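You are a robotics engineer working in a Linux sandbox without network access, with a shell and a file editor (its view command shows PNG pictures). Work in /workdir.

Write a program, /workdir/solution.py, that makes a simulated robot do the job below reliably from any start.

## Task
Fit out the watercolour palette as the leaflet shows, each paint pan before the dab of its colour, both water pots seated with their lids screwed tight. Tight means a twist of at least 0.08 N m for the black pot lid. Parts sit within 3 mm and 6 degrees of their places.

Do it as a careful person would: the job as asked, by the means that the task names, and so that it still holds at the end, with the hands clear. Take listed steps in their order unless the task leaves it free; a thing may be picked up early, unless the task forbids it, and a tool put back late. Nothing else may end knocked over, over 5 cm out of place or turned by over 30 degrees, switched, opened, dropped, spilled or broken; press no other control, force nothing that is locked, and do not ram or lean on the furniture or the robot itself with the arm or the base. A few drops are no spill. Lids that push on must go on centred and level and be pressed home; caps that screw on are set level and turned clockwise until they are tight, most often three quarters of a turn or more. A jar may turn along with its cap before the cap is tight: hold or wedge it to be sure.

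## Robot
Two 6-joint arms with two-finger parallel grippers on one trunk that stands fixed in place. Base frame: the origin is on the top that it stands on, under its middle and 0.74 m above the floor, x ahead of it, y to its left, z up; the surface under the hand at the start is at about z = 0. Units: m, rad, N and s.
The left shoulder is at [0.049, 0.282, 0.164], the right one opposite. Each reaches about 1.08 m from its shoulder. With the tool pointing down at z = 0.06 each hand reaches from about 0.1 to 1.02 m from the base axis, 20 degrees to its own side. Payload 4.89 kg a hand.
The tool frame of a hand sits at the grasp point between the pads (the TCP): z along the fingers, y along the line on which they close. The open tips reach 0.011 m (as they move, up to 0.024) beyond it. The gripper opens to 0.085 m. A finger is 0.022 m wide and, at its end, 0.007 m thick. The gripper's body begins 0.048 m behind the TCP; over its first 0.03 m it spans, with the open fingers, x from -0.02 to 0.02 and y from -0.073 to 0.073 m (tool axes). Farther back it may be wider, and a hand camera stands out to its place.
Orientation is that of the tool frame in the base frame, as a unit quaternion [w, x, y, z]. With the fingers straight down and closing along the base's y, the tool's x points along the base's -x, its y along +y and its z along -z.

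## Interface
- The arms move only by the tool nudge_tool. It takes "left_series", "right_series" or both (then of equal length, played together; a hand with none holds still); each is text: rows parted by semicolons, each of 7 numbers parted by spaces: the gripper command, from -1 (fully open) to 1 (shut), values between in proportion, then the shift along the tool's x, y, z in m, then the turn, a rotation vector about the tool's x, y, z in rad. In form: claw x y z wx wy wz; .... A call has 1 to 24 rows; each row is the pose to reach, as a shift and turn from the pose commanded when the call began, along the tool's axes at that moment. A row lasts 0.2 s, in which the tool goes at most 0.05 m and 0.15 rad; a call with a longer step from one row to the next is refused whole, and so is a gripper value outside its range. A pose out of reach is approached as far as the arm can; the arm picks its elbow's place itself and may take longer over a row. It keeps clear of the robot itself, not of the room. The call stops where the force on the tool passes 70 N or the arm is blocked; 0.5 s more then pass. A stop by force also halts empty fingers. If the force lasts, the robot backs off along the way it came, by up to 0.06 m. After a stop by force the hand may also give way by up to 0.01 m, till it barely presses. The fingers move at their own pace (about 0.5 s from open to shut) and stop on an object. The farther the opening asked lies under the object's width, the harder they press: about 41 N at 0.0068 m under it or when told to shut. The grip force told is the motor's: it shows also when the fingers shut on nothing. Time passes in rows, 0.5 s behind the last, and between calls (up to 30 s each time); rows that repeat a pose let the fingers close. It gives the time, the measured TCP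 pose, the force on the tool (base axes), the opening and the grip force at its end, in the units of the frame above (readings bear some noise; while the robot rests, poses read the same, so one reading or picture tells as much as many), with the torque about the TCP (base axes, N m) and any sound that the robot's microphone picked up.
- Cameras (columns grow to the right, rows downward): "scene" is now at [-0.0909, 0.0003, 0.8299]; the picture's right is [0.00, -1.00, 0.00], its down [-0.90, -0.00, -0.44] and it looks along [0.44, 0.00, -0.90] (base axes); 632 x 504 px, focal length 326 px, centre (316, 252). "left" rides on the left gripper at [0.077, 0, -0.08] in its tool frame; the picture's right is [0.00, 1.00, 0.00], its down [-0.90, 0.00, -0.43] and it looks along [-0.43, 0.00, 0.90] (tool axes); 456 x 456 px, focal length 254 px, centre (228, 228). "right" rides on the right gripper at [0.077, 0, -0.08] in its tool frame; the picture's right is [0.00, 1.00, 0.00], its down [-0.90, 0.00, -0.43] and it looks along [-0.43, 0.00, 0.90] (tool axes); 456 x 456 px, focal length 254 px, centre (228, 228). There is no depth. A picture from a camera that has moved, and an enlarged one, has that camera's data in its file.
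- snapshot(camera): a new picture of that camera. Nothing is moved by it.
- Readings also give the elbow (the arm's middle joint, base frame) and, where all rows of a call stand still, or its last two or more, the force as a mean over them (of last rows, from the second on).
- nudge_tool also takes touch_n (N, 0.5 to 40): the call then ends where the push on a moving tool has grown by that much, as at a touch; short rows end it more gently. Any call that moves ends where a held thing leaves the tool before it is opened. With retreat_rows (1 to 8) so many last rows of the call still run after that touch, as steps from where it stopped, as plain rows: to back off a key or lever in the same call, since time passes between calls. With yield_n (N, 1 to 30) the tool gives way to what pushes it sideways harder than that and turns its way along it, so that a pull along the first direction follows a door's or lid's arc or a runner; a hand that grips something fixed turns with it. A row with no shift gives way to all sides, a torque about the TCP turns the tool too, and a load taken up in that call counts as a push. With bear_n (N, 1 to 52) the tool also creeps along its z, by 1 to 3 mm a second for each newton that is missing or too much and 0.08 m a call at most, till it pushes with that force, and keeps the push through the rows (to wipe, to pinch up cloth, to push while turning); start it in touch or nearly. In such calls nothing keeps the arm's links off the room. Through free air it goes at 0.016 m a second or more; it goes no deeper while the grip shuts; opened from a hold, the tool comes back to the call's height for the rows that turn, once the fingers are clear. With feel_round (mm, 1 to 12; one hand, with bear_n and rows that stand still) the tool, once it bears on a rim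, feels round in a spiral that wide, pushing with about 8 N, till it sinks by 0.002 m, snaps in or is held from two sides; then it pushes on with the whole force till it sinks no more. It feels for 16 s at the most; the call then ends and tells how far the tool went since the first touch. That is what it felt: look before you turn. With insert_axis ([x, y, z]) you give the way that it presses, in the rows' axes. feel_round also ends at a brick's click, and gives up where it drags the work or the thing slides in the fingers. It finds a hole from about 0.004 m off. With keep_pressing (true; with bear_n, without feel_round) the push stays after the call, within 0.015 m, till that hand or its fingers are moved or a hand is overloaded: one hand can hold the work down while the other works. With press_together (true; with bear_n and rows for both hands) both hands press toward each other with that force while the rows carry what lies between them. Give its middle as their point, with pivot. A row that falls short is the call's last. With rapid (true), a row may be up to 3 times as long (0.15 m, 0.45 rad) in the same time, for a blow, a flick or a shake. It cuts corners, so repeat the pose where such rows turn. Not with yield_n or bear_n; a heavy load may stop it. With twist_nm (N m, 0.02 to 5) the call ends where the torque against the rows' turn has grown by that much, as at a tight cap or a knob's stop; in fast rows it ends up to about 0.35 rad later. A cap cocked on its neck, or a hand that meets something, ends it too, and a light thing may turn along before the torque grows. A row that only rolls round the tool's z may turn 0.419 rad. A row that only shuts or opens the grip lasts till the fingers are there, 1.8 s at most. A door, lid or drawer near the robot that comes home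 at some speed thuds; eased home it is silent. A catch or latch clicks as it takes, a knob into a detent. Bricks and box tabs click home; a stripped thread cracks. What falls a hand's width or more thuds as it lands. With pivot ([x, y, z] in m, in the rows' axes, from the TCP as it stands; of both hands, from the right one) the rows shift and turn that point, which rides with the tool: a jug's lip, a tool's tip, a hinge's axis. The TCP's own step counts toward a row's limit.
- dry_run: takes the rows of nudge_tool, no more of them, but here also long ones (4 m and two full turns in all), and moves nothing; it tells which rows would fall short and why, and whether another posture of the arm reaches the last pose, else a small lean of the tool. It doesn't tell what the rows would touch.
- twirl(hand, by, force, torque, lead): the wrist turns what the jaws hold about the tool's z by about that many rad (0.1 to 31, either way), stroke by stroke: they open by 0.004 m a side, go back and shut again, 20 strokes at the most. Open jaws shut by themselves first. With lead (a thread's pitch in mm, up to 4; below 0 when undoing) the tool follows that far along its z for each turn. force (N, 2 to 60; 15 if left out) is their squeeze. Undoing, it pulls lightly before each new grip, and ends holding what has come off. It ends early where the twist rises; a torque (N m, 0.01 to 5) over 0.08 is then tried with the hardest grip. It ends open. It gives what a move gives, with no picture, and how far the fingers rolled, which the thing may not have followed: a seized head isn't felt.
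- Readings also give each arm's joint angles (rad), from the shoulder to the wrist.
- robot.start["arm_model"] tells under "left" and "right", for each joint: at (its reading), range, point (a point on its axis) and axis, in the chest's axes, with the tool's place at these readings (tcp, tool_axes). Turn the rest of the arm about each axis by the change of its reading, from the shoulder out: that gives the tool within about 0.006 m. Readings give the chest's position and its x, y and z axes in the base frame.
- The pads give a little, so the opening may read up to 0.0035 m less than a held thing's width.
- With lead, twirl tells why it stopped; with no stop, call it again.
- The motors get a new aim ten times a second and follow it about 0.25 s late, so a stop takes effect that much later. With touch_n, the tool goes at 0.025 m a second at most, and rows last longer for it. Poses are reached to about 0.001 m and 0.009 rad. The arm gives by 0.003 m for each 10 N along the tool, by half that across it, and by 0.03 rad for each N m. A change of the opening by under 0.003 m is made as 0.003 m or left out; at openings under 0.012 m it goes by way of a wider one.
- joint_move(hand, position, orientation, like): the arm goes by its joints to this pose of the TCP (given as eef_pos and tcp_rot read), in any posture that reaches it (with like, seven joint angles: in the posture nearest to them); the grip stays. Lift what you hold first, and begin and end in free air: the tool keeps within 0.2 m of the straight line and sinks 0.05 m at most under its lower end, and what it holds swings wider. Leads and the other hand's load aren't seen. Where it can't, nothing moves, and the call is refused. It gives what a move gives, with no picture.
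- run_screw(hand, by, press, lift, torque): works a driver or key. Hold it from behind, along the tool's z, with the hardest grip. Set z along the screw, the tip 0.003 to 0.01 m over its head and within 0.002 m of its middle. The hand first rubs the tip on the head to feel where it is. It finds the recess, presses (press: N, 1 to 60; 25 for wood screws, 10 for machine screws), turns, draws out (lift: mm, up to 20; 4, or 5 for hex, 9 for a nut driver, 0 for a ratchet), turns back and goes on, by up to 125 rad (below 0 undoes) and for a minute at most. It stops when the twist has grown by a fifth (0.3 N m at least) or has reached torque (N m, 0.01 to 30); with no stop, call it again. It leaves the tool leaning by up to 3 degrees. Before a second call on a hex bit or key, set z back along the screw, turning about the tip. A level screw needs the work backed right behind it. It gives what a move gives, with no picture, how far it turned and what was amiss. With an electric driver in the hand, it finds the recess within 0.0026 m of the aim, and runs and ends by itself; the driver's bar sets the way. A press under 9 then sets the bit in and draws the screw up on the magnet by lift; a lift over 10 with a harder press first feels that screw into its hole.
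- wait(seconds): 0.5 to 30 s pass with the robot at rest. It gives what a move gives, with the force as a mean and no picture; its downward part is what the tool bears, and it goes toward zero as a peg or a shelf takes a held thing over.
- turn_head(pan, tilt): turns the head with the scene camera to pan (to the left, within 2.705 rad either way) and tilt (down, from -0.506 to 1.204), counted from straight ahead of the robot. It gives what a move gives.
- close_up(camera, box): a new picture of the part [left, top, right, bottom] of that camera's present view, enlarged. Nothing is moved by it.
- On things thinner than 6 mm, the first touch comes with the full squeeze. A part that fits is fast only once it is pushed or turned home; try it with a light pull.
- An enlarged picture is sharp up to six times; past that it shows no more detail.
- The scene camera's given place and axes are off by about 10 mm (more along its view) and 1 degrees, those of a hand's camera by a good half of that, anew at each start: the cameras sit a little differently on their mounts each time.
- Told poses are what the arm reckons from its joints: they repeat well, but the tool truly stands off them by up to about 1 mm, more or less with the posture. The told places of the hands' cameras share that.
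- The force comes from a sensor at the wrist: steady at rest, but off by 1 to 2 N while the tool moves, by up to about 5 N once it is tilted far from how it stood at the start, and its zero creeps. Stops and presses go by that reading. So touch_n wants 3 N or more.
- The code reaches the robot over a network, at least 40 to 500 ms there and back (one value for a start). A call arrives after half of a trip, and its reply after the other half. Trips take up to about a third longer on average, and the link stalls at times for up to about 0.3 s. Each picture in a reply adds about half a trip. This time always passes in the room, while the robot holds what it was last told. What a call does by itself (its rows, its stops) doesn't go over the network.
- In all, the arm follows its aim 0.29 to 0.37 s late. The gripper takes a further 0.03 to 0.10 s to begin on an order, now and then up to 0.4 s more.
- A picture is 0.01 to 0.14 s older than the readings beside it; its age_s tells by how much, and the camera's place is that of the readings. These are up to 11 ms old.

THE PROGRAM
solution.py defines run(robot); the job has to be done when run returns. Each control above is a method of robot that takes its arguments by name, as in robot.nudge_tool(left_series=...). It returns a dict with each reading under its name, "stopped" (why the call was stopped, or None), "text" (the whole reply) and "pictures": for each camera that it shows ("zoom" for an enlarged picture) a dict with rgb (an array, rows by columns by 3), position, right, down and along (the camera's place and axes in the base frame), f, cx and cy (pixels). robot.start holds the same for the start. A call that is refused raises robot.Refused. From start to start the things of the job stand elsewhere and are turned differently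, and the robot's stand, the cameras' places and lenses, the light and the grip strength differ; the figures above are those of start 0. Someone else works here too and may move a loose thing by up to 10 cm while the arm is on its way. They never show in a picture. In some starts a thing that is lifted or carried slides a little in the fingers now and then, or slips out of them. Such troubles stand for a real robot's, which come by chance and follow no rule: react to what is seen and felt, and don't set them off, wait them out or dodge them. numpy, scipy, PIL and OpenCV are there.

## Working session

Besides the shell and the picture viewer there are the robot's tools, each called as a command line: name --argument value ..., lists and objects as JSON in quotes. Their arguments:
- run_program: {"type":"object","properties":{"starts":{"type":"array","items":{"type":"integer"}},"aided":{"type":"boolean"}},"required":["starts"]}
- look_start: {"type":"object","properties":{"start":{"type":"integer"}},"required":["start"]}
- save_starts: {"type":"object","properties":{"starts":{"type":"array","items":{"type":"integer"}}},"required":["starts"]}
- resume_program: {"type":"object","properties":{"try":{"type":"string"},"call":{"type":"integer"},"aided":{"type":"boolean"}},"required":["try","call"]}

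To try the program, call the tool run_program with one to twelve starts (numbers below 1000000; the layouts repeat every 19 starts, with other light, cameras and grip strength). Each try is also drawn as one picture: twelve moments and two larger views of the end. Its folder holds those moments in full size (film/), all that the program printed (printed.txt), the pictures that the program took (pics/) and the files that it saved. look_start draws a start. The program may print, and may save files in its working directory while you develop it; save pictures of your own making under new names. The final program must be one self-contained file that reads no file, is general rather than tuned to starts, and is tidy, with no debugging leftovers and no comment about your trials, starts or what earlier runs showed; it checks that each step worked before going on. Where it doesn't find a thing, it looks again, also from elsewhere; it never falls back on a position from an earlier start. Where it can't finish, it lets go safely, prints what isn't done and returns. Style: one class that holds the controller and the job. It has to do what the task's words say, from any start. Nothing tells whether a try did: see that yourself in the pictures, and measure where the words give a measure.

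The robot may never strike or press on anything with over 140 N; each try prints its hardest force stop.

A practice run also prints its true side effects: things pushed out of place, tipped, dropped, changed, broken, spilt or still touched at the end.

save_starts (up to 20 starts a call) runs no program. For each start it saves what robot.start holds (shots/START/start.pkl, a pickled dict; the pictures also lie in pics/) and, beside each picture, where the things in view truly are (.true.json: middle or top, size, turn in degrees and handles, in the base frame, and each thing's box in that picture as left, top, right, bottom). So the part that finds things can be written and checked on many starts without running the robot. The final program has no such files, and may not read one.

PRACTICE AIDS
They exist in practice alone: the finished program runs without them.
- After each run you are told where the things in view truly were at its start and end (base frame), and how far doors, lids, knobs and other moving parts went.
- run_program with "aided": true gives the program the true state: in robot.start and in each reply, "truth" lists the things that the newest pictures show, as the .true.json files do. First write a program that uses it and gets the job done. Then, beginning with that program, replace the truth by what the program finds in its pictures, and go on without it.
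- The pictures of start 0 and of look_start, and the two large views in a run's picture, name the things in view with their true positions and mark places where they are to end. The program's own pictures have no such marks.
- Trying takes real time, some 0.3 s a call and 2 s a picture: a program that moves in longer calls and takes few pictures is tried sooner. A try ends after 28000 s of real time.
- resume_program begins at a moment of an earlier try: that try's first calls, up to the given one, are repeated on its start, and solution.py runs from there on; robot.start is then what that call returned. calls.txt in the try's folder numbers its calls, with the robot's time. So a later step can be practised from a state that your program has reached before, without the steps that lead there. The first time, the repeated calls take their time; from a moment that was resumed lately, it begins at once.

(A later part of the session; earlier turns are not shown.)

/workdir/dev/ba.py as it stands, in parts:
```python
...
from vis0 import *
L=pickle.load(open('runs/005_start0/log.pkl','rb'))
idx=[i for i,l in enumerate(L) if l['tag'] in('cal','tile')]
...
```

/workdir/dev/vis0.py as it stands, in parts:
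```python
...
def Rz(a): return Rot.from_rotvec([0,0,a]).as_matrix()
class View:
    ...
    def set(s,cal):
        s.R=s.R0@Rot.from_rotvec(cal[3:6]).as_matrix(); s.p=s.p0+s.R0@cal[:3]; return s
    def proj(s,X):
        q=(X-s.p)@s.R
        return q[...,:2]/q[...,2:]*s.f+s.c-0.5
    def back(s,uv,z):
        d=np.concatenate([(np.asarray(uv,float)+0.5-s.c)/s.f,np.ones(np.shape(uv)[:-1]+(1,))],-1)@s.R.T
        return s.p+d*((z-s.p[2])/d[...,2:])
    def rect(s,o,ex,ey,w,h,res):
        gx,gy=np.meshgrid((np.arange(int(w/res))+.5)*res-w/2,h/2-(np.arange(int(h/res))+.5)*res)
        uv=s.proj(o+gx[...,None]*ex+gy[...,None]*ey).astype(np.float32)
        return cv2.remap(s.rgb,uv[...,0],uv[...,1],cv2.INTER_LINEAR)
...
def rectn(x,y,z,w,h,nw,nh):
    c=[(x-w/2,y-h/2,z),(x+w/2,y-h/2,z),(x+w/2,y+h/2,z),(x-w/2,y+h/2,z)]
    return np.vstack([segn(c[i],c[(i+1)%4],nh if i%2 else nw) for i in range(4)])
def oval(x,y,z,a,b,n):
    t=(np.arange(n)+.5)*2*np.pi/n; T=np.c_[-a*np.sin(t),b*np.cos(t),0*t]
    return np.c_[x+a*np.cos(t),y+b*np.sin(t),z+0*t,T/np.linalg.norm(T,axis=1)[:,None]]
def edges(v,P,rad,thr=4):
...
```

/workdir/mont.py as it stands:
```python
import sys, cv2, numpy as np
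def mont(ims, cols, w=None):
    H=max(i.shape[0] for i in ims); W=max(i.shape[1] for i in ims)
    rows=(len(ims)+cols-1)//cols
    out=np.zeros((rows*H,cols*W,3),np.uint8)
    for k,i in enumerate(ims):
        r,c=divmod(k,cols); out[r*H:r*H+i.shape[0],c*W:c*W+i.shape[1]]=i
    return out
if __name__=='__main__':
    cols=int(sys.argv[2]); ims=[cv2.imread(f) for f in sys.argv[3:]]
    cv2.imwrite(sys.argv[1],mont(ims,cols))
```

View /tmp/c.png

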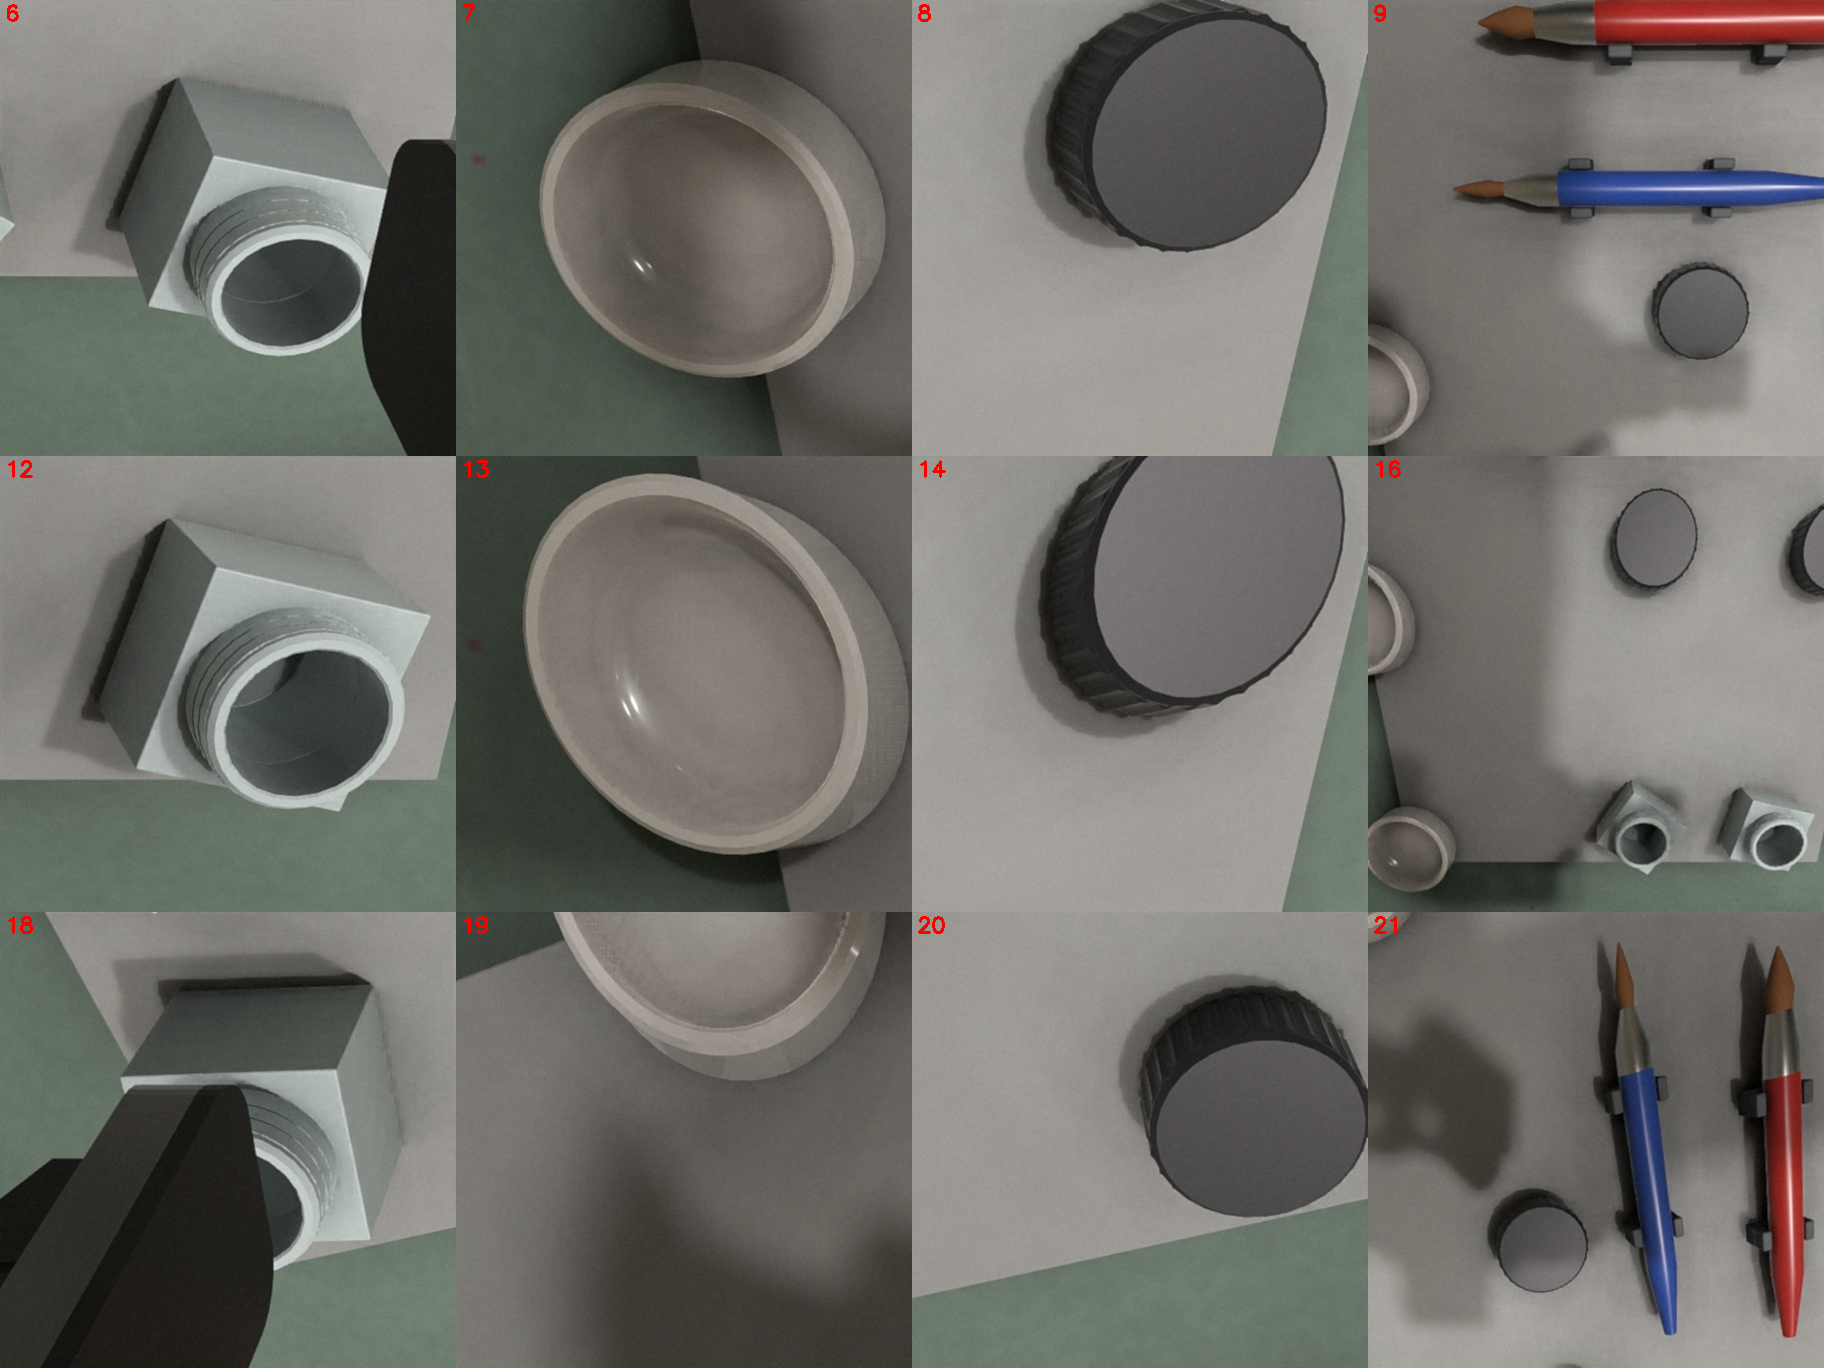

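View /tmp/d.png

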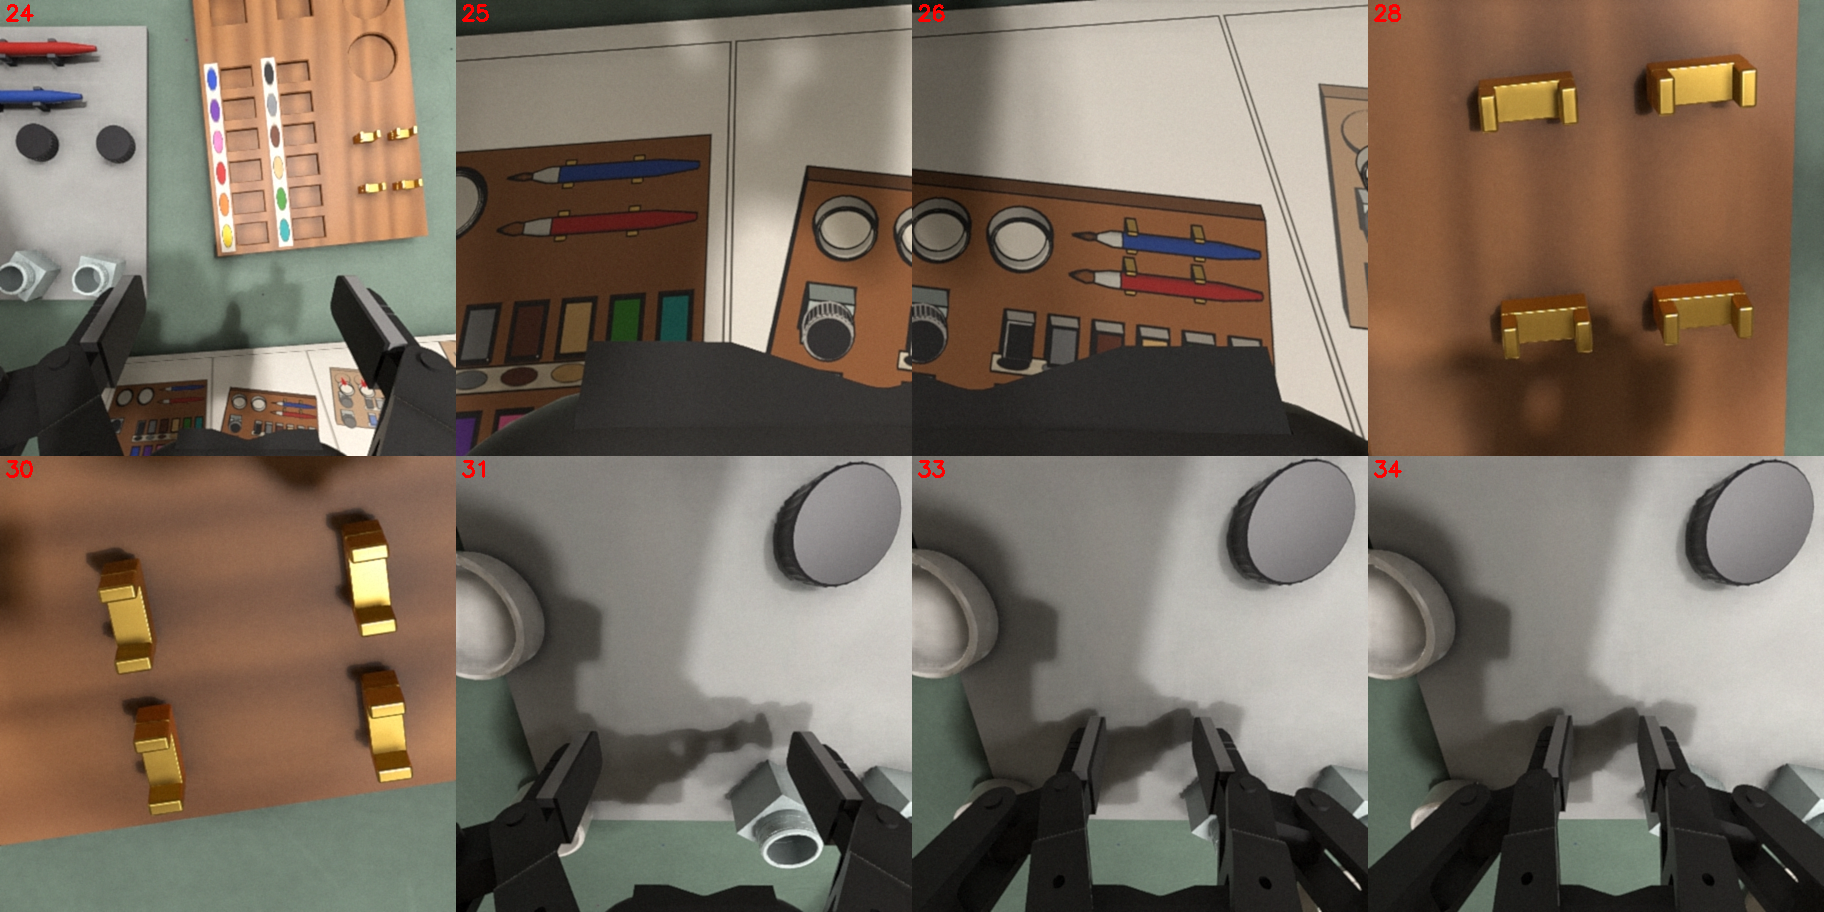

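```bash
cd /workdir; cat > dev/m1.py <<'EOF'
import sys; sys.path.insert(0,'dev'); sys.path.insert(0,'.')
from vis0 import *
from mont import mont
np.set_printoptions(suppress=True,linewidth=200,precision=2)
L=pickle.load(open('runs/007_start0/log.pkl','rb'))
g0=dict(x0=-.128,pitch=.033,y0=.098,row=.060,a=.0124,b=.0052,sl=.198,sw=.0142)
keys=list(g0)
def model(g):
    P=[]
    for r in range(2):
        y=g['y0']-r*g['row']
        P.append(rectn(g['x0']+2.5*g['pitch'],y,0,g['sl'],g['sw'],60,5))
        for c in range(6): P.append(oval(g['x0']+c*g['pitch'],y,0,g['a'],g['b'],24))
    P.append(rectn(0,0,0,.296,.22,100,80))
    return np.vstack(P)
V=[View(L[i]['pic']) for i in range(4)]
o=np.array([.2961,-.0215,.02]); R=Rz(np.radians(-174.36))
def st(x):
    for v in V: v.set(x[:6])
    P=model(dict(zip(keys,x[6:]))); return np.c_[P[:,:3]@R.T+o,P[:,3:]@R.T]
x=np.r_[np.zeros(6),list(g0.values())]
# init from dab picks
def pick(x):
    for v in V: v.set(x[:6])
    return V
ims=[]
best=None
P=st(x)
sc=np.zeros((81,81))
G=[cv2.GaussianBlur(np.hypot(*[cv2.Sobel(v.rgb.astype(np.float32),-1,a,1-a).max(2) for a in (0,1)]),(0,0),2) for v in V]
for i,dx in enumerate(np.linspace(-.04,.04,81)):
    for j,dy in enumerate(np.linspace(-.04,.04,81)):
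        for v,g in zip(V,G):
            v.set(np.r_[dx,dy,0,0,0,0]); u=v.proj(P[::3,:3]).astype(int); ok=(u.min(1)>=0)&(u[:,0]<632)&(u[:,1]<504); sc[i,j]+=g[u[ok,1],u[ok,0]].sum()
i,j=np.unravel_index(sc.argmax(),sc.shape); x[0]=-.04+i*.001; x[1]=-.04+j*.001; xi=x.copy()
for it,rad in enumerate([12,8,6,4,3,2,2]):
    P=st(x); M=[edges(v,P,rad) for v in V]
    def res(x):
        P=st(x); return np.concatenate([((v.proj(P[ok,:3])-e[ok])*n[ok]).sum(1) for v,(e,n,ok) in zip(V,M)]+[(x-xi)*np.r_[[10]*6,[1e5 if it<3 else 10]*len(keys)]])
    r=least_squares(res,x,loss='cauchy',f_scale=2 if it<3 else .4,x_scale=1e-3); x=r.x
print(np.median(np.abs(r.fun)),x*1e3,keys); st(x); pickle.dump(x[:6],open('/tmp/scal.pkl','wb'))
out=None
for v in V:
    im=v.rect(o,R[:,0],R[:,1],0.30,0.23,0.0002)
    out=im if out is None else np.where(out.sum(2,keepdims=True)>im.sum(2,keepdims=True)*0.9,out,im)
cv2.imwrite('/tmp/pal.png',out[...,::-1])
g=out.astype(float).mean(2)
def prof(axis,at,lo,hi,w=.003):
    if axis==0: s=g[int((.115-at-w)/.0002):int((.115-at+w)/.0002)].mean(0); c=(np.arange(len(s))+.5)*.2-150
    else: s=g[:,int((.15+at-w)/.0002):int((.15+at+w)/.0002)].mean(1); c=115-(np.arange(len(s))+.5)*.2
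    d=np.gradient(s); 
    print('xy'[axis],at,[(round(c[i],1),round(d[i],1)) for i in range(1,len(s)-1) if abs(d[i])>1.2 and abs(d[i])>=abs(d[i-1]) and abs(d[i])>abs(d[i+1]) and lo<c[i]<hi])
import builtins; round=lambda v,n: float(builtins.round(v,n))
prof(0,.073,-145,145);prof(0,.013,-145,145);prof(0,-.072,0,145,.001)
prof(1,-.128,-20,108);prof(1,.037,-20,108);prof(1,.11,-105,108,.001);prof(1,.042,-105,-30,.001)
EOF
python3 dev/m1.py
```

```text
0.0887050452738395 [ -12.78  -11.65    9.13    6.52    1.79   -3.48 -128.33   33.04   98.27   60.09   12.34    5.33  198.29   14.09] ['x0', 'pitch', 'y0', 'row', 'a', 'b', 'sl', 'sw']
x 0.073 [(-140.1, -6.8), (-139.3, 2.7), (-138.3, -13.8), (-137.3, 1.8), (-135.9, 13.7), (-134.9, -1.7), (-133.3, 1.3), (-116.9, -9.1), (-116.3, 7.1), (-106.9, -4.5), (-105.3, -20.2), (-103.1, 18.5), (-84.1, -4.4), (-83.3, 6.9), (-74.1, -7.0), (-73.3, 3.3), (-72.5, -17.6), (-71.3, -1.3), (-70.3, 17.0), (-69.3, -3.8), (-68.7, 1.3), (-67.9, 1.2), (-51.1, -3.1), (-50.1, 7.4), (-40.9, -7.1), (-39.5, -21.9), (-37.5, 18.8), (-36.5, -3.7), (-17.9, -4.3), (-17.3, 9.0), (-16.3, -1.6), (-8.9, 1.6), (-7.9, -14.2), (-7.3, 1.8), (-6.3, -14.3), (-4.5, 24.8), (-3.7, -6.8), (-0.7, 1.3), (15.1, -9.5), (15.7, 13.8), (16.7, -2.2), (24.3, 1.5), (25.1, -14.0), (25.7, 3.1), (26.5, -13.5), (27.5, -2.8), (28.3, 21.0), (29.1, -3.9), (47.9, -6.3), (48.9, 12.1), (92.5, -14.4), (93.3, 3.1), (94.1, -18.0), (94.9, 1.2), (95.9, -3.1), (96.9, 19.8), (130.7, -8.8), (131.5, 20.5), (132.3, -1.4)]
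x 0.013 [(-140.1, -7.1), (-139.3, 1.8), (-138.3, -13.8), (-137.3, 2.1), (-135.9, 15.8), (-134.9, -1.8), (-131.9, 1.3), (-130.7, 1.5), (-116.9, -4.6), (-116.3, 7.0), (-107.1, -6.8), (-106.3, 1.7), (-105.3, -19.7), (-104.1, -1.3), (-103.1, 15.3), (-102.1, 1.9), (-100.7, 1.3), (-84.1, -4.7), (-83.1, 4.8), (-73.9, -7.5), (-72.5, -15.8), (-70.3, 15.5), (-68.1, 1.4), (-50.9, -5.8), (-50.1, 7.2), (-40.9, -8.7), (-40.1, 1.8), (-39.3, -18.0), (-37.5, 20.3), (-33.3, 1.4), (-20.9, -1.3), (-17.9, -11.6), (-17.1, 9.8), (-16.3, -2.1), (-7.9, -9.6), (-7.3, 1.8), (-6.5, -15.4), (-4.5, 21.3), (-3.7, -3.3), (15.1, -10.6), (15.9, 10.0), (16.7, -2.2), (25.1, -11.3), (26.5, -17.4), (28.3, 20.7), (29.1, -4.8), (47.9, -8.4), (48.9, 15.5), (49.5, -3.4), (92.5, -13.3), (93.3, 2.8), (94.1, -21.0), (94.9, 1.4), (96.1, -1.4), (96.9, 23.4), (97.7, -1.7), (98.1, 1.3), (130.7, -12.1), (131.5, 14.8)]
x -0.072 [(14.7, 1.4), (17.5, -8.9), (18.3, 4.5), (19.1, -28.0), (20.7, 18.7), (21.7, -3.7), (67.3, -1.2), (68.9, 1.3), (69.7, -12.7), (70.5, 21.5), (71.3, -3.5), (82.5, 1.7), (83.5, -13.2), (84.3, 3.0), (85.1, -17.3), (86.3, 25.7), (87.5, -1.9), (90.1, 1.2), (90.9, 1.3), (133.3, -1.4), (134.9, 1.7), (135.7, -17.5), (136.5, 20.0), (137.5, -2.1)]
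y -0.128 [(106.3, -5.8), (105.3, 34.1), (103.5, -45.2), (102.7, 30.9), (102.1, -4.7), (94.5, 3.3), (93.7, -21.2), (92.9, 36.3), (91.3, -29.4), (90.3, 5.1), (89.7, -7.3), (88.3, -15.8), (87.5, 14.3), (58.9, -1.5), (57.9, -1.3), (55.9, -4.1), (54.9, 15.4), (54.1, -1.7), (46.1, -3.3), (45.3, 40.9), (44.3, 2.9), (43.5, -46.2), (42.7, 23.1), (34.5, 2.0), (33.9, -13.9), (32.9, 50.8), (32.1, 1.4), (31.1, -32.9), (30.3, 4.4), (29.5, -8.8), (28.7, -8.2), (27.7, 12.0), (25.9, 1.5), (-4.3, -2.0), (-5.3, 9.6), (-6.1, -1.3)]
y 0.037 [(106.1, -3.2), (105.3, 30.3), (104.3, 4.7), (103.5, -43.9), (102.7, 13.6), (93.9, -10.1), (93.1, 59.3), (92.3, -2.0), (91.3, -43.7), (90.5, 4.8), (89.7, -8.9), (88.9, 1.8), (88.3, -17.7), (87.5, 17.3), (55.7, -12.0), (54.9, 13.9), (46.1, -3.9), (45.3, 33.6), (43.3, -53.8), (42.5, 3.0), (33.9, -2.8), (33.1, 52.1), (32.1, -3.5), (31.1, -37.0), (30.3, 5.3), (29.5, -11.8), (28.5, -12.7), (27.7, 14.9), (26.9, -2.0), (-2.3, -1.6), (-4.3, -4.0), (-5.3, 17.1), (-6.1, -1.9)]
y 0.11 [(105.1, 1.2), (93.7, -10.6), (92.9, 2.3), (92.3, -17.3), (90.7, 23.1), (89.1, 1.4), (88.1, 1.5), (55.7, -8.6), (54.5, 16.4), (53.7, -1.7), (23.7, -14.7), (22.3, -21.2), (21.5, 17.6), (15.5, 1.2), (-13.1, -4.1), (-14.5, -1.8), (-15.3, 15.7), (-44.7, 1.8), (-45.5, -18.3), (-46.5, -6.4), (-47.3, 15.8), (-49.1, 1.2), (-50.1, 1.4), (-96.7, -17.0), (-97.5, 8.8), (-98.5, 19.8), (-99.3, -3.0)]
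y 0.042 [(-38.9, -1.3), (-45.7, -9.9), (-46.7, -6.6), (-47.5, 14.4), (-54.5, -1.3), (-73.9, -1.4), (-96.5, -21.7), (-97.3, 9.5), (-97.7, -2.5), (-98.3, 18.5)]
```

View /tmp/pal.png

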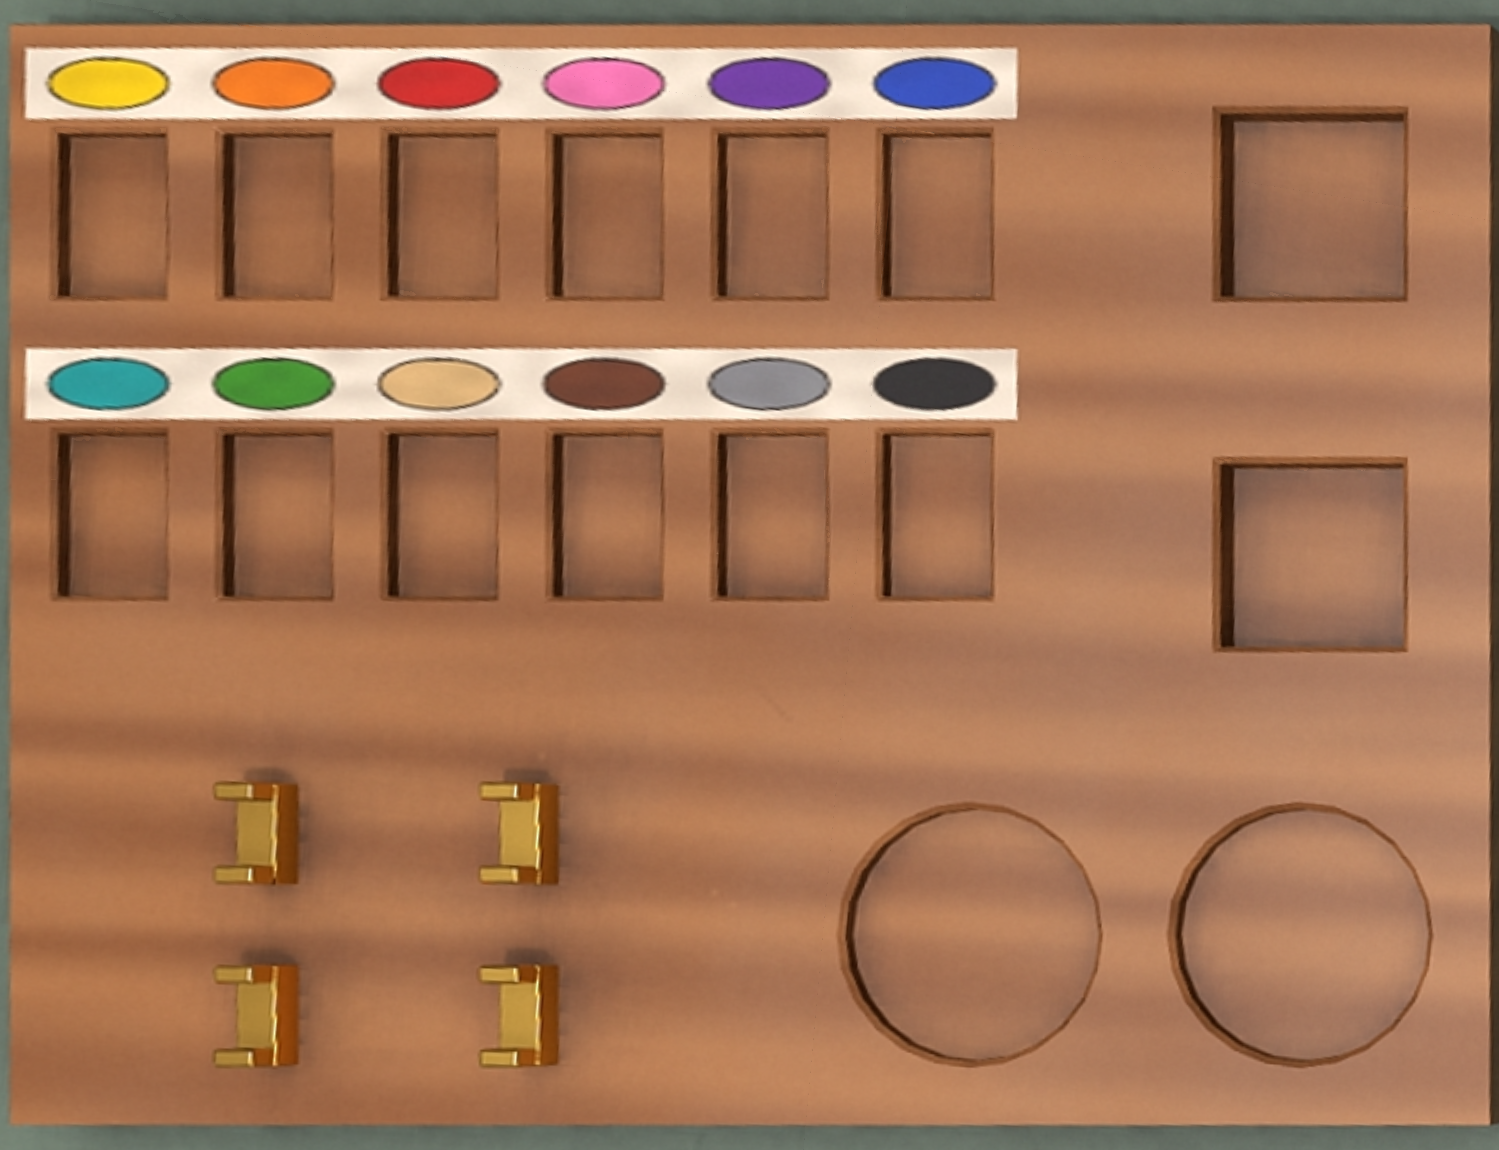

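```bash
cd /workdir; python3 -c "
import json
S=set()
for s in range(19):
  for c in ('scene','left','right'):
    for t in json.load(open(f'shots/{s}/pics/000_{c}.true.json'))['things']:
        if 'brush' in t['name'] or 'lid' in t['name']:
            if s in (10,15): print(s,t)
"
cat > dev/m2.py <<'EOF'
import sys; sys.path.insert(0,'dev'); sys.path.insert(0,'.')
from vis0 import *
from mont import mont
np.set_printoptions(suppress=True,linewidth=200,precision=2)
L=pickle.load(open('runs/007_start0/log.pkl','rb'))
sc=pickle.load(open('/tmp/scal.pkl','rb'))
rc=np.array([-4.3,1.7,0.3,2.5,-4,-0.3])*1e-3
ex,ey=np.array([0,-1.,0]),np.array([1.,0,0])
a=View(L[4]['pic'],sc).rect(np.array([.37,0,.009]),ex,ey,1.1,.6,.0006)
b=View(L[21]['pic'],rc).rect(np.array([.26,-.32,.023]),ex,ey,.18,.09,.0002)
c=cv2.resize(L[25]['pic']['rgb'][100:300,0:290][::-1,::-1],None,fx=3.2,fy=3.2,interpolation=cv2.INTER_CUBIC)
out=np.zeros((1640,1833,3),np.uint8); out[:a.shape[0],:a.shape[1]]=a; out[1000:1000+b.shape[0],:b.shape[1]]=b; out[1000:1640,900:900+928]=c
cv2.imwrite('/tmp/c.png',out[...,::-1])
EOF
python3 dev/m2.py
```

```text
10 {'name': 'red watercolour brush', 'centre': [0.2, -0.225, 0.023], 'size': [0.145, 0.012, 0.012], 'yaw': -88.0, 'tilt': 0, 'foot_top_z': [0.017, 0.029], 'box': [396, 325, 441, 340]}
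10 {'name': 'blue watercolour brush', 'centre': [0.25, -0.238, 0.023], 'size': [0.145, 0.012, 0.012], 'yaw': -88.0, 'tilt': 0, 'foot_top_z': [0.017, 0.029], 'box': [403, 312, 446, 326]}
10 {'name': 'red watercolour brush', 'centre': [0.2, -0.225, 0.023], 'size': [0.145, 0.012, 0.012], 'yaw': -88.0, 'tilt': 0, 'foot_top_z': [0.017, 0.029]}
10 {'name': 'blue watercolour brush', 'centre': [0.25, -0.238, 0.023], 'size': [0.145, 0.012, 0.012], 'yaw': -88.0, 'tilt': 0, 'foot_top_z': [0.017, 0.029]}
10 {'name': 'red watercolour brush', 'centre': [0.2, -0.225, 0.023], 'size': [0.145, 0.012, 0.012], 'yaw': -88.0, 'tilt': 0, 'foot_top_z': [0.017, 0.029]}
10 {'name': 'blue watercolour brush', 'centre': [0.25, -0.238, 0.023], 'size': [0.145, 0.012, 0.012], 'yaw': -88.0, 'tilt': 0, 'foot_top_z': [0.017, 0.029]}
15 {'name': 'red watercolour brush', 'centre': [0.151, -0.217, 0.023], 'size': [0.145, 0.012, 0.012], 'yaw': -92.0, 'tilt': 0, 'foot_top_z': [0.017, 0.029], 'box': [363, 296, 407, 304]}
15 {'name': 'blue watercolour brush', 'centre': [0.2, -0.234, 0.023], 'size': [0.145, 0.012, 0.012], 'yaw': -92.0, 'tilt': 0, 'foot_top_z': [0.017, 0.029], 'box': [368, 282, 410, 290]}
15 {'name': 'black pot lid', 'centre': [0.25, -0.146, 0.016], 'size': [0.037, 0.037, 0.015], 'yaw': -123.0, 'tilt': 0, 'foot_top_z': [0.009, 0.024], 'box': [358, 265, 369, 277]}
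15 {'name': 'red watercolour brush', 'centre': [0.151, -0.217, 0.023], 'size': [0.145, 0.012, 0.012], 'yaw': -92.0, 'tilt': 0, 'foot_top_z': [0.017, 0.029]}
15 {'name': 'blue watercolour brush', 'centre': [0.2, -0.234, 0.023], 'size': [0.145, 0.012, 0.012], 'yaw': -92.0, 'tilt': 0, 'foot_top_z': [0.017, 0.029]}
15 {'name': 'black pot lid', 'centre': [0.25, -0.146, 0.016], 'size': [0.037, 0.037, 0.015], 'yaw': -123.0, 'tilt': 0, 'foot_top_z': [0.009, 0.024]}
15 {'name': 'red watercolour brush', 'centre': [0.151, -0.217, 0.023], 'size': [0.145, 0.012, 0.012], 'yaw': -92.0, 'tilt': 0, 'foot_top_z': [0.017, 0.029]}
15 {'name': 'blue watercolour brush', 'centre': [0.2, -0.234, 0.023], 'size': [0.145, 0.012, 0.012], 'yaw': -92.0, 'tilt': 0, 'foot_top_z': [0.017, 0.029]}
15 {'name': 'black pot lid', 'centre': [0.25, -0.146, 0.016], 'size': [0.037, 0.037, 0.015], 'yaw': -123.0, 'tilt': 0, 'foot_top_z': [0.009, 0.024]}
```

View /tmp/c.png

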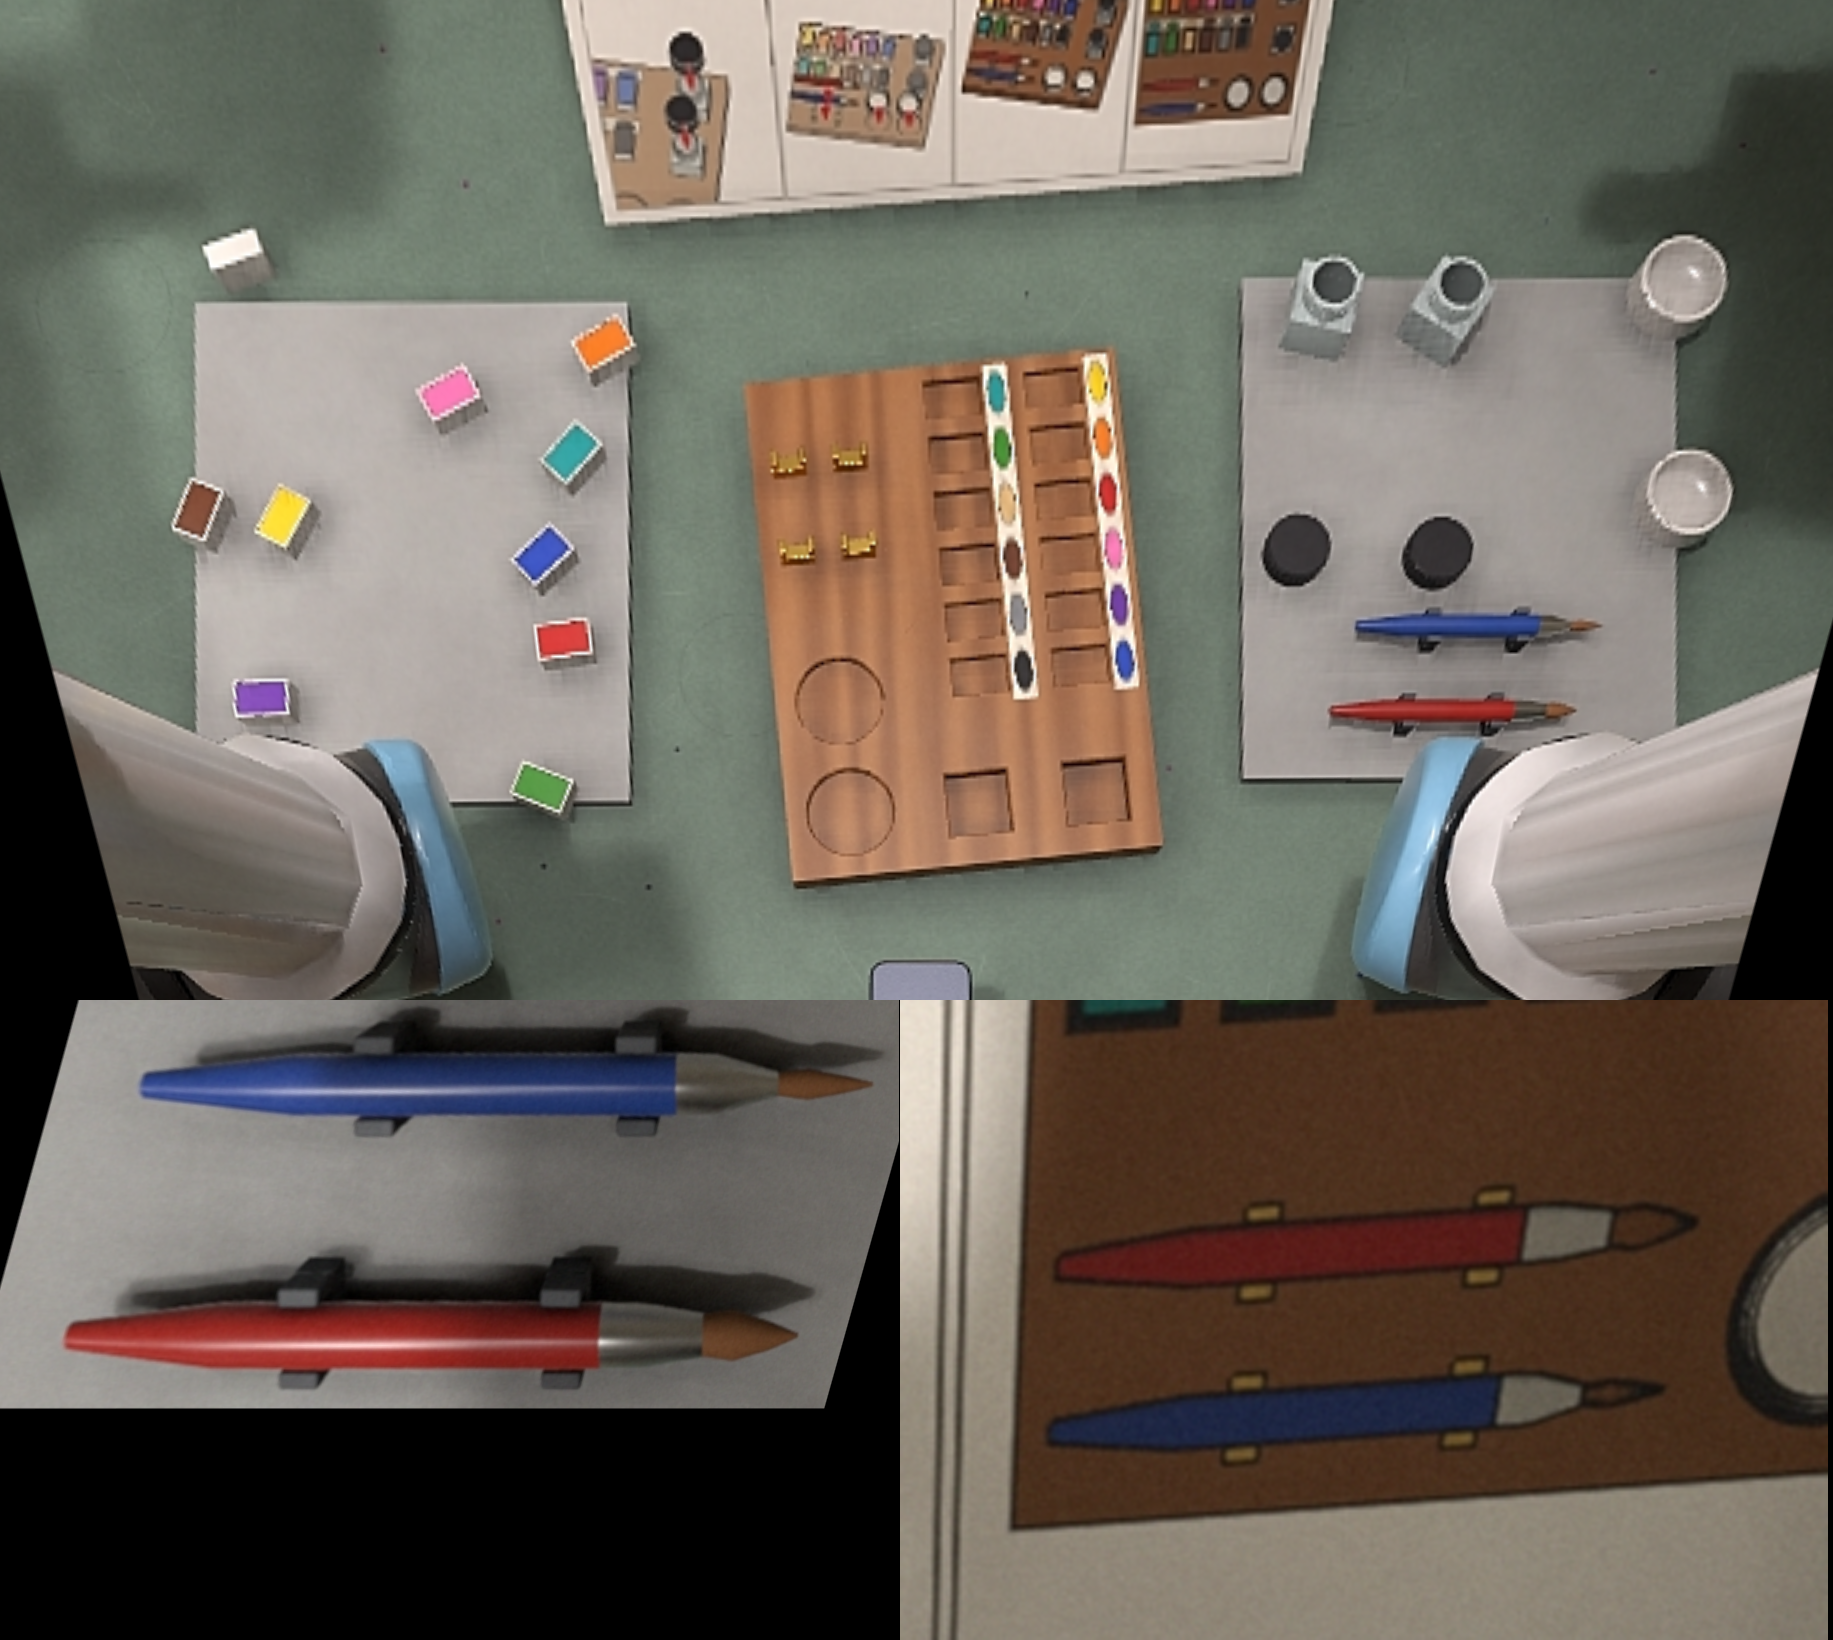

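```bash
cd /workdir; df -h . | tail -1; cat > dev/m3.py <<'EOF'
import sys; sys.path.insert(0,'dev'); sys.path.insert(0,'.')
from vis0 import *
from mont import mont
np.set_printoptions(suppress=True,linewidth=200,precision=2)
L=pickle.load(open('runs/007_start0/log.pkl','rb'))
L5=pickle.load(open('runs/005_start0/log.pkl','rb'))
sc=pickle.load(open('/tmp/scal.pkl','rb'))
rc=np.array([-4.3,1.7,0.3,2.5,-4,-0.3])*1e-3
def fitit(V,model,x,rads,free):
    xi=np.array(x,float); x=xi.copy()
    for rad in rads:
        P=model(x); M=[edges(v,P,rad,2) for v in V]
        def res(x):
            P=model(x); return np.concatenate([((v.proj(P[ok,:3])-e[ok])*n[ok]).sum(1) for v,(e,n,ok) in zip(V,M)]+[(x-xi)*np.array(free)])
        r=least_squares(res,x,loss='cauchy',f_scale=rad/4,x_scale=1e-3); x=r.x
    print(x*1e3,np.median(np.abs(r.fun)))
    for v in V:
        im=cv2.resize(v.rgb,None,fx=1.3,fy=1.3)
        for u in v.proj(model(x)[:,:3]): cv2.circle(im,tuple(((u+.5)*1.3*16-8).astype(int)),14,(255,0,0),-1,cv2.LINE_AA,4)
        ims.append(im[:592,:592,::-1])
    return x
ims=[]
def put(P,x):
    R=Rz(x[3]); return np.c_[P[:,:3]@R.T+x[:3],P[:,3:]@R.T]
def pot(x):
    h,ro,ri=x[4:7]
    return put(np.vstack([rectn(0,0,h,.036,.036,12,12),rectn(0,0,0,.036,.036,12,12),oval(0,0,.038,ro,ro,40),oval(0,0,.038,ri,ri,40)]),x)
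fitit([View(L[i]['pic'],rc) for i in (6,12,18)],pot,[.474,-.238,.009,np.radians(-103),.026,.0150,.0125],[10,8,6,4,3],[10,10,1000,1,10,10,10])
def dish(x):
    return put(np.vstack([oval(0,0,.018,x[4],x[4],60),oval(0,0,.018,x[5],x[5],60),oval(0,0,x[6],.025,.025,60)]),x)
fitit([View(L[i]['pic'],rc) for i in (7,13,19)],dish,[.365,-.453,.009,0,.0245,.022,.003],[6,4,3],[10,10,1000,1,10,10,10])
def lid(x):
    return put(np.vstack([oval(0,0,.015,x[4],x[4],60),oval(0,0,0,x[5],x[5],60)]),x)
V=[View(L[i]['pic'],rc) for i in (8,14,20)]
c=V[0].back(np.array([298,135.]),.024)
fitit(V,lid,[c[0],c[1],.009,0,.017,.0183],[10,8,6,4,3],[10,10,100,1,10,10])
cv2.imwrite('/tmp/c.png',mont(ims,3))
# leaflet corners from the scene zoom of run 003
import json
d=json.load(open('runs/003_start0/pics/001_zoom.json')); d['rgb']=cv2.imread('runs/003_start0/pics/001_zoom.png'); v=View(d,sc)
pts=np.array([[128,420],[551,398],[83,80.]])
def res(x):
    R=Rz(x[2]); P=np.array([[0,.21,x[4]],[0,-.21,x[4]],[.297*np.sin(x[3]),.21,x[4]+.297*np.cos(x[3])]])@R.T+[x[0],x[1],0]
    return (v.proj(P)-pts).ravel()
r=least_squares(res,[.55,0,0,.4,0]); print(r.x,np.degrees(r.x[3]),r.fun)
EOF
python3 dev/m3.py
```

```text
/dev/vda        252G  1.5G   80G   2% /
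[  474.07  -237.89     8.58 -1793.25    26.36    15.02    12.41] 0.7193075334545549
[ 365.11 -453.36    8.96    1.32   25.01   22.34    1.92] 0.5694099712219121
[ 335.6  -225.4     9.71 -106.79   18.95   20.01] 0.8962810508176333
[ 0.55 -0.02  0.07  0.55  0.01] 31.79356434646344 [-0.92 -0.3   0.51 -0.3   0.35  0.5 ]
```

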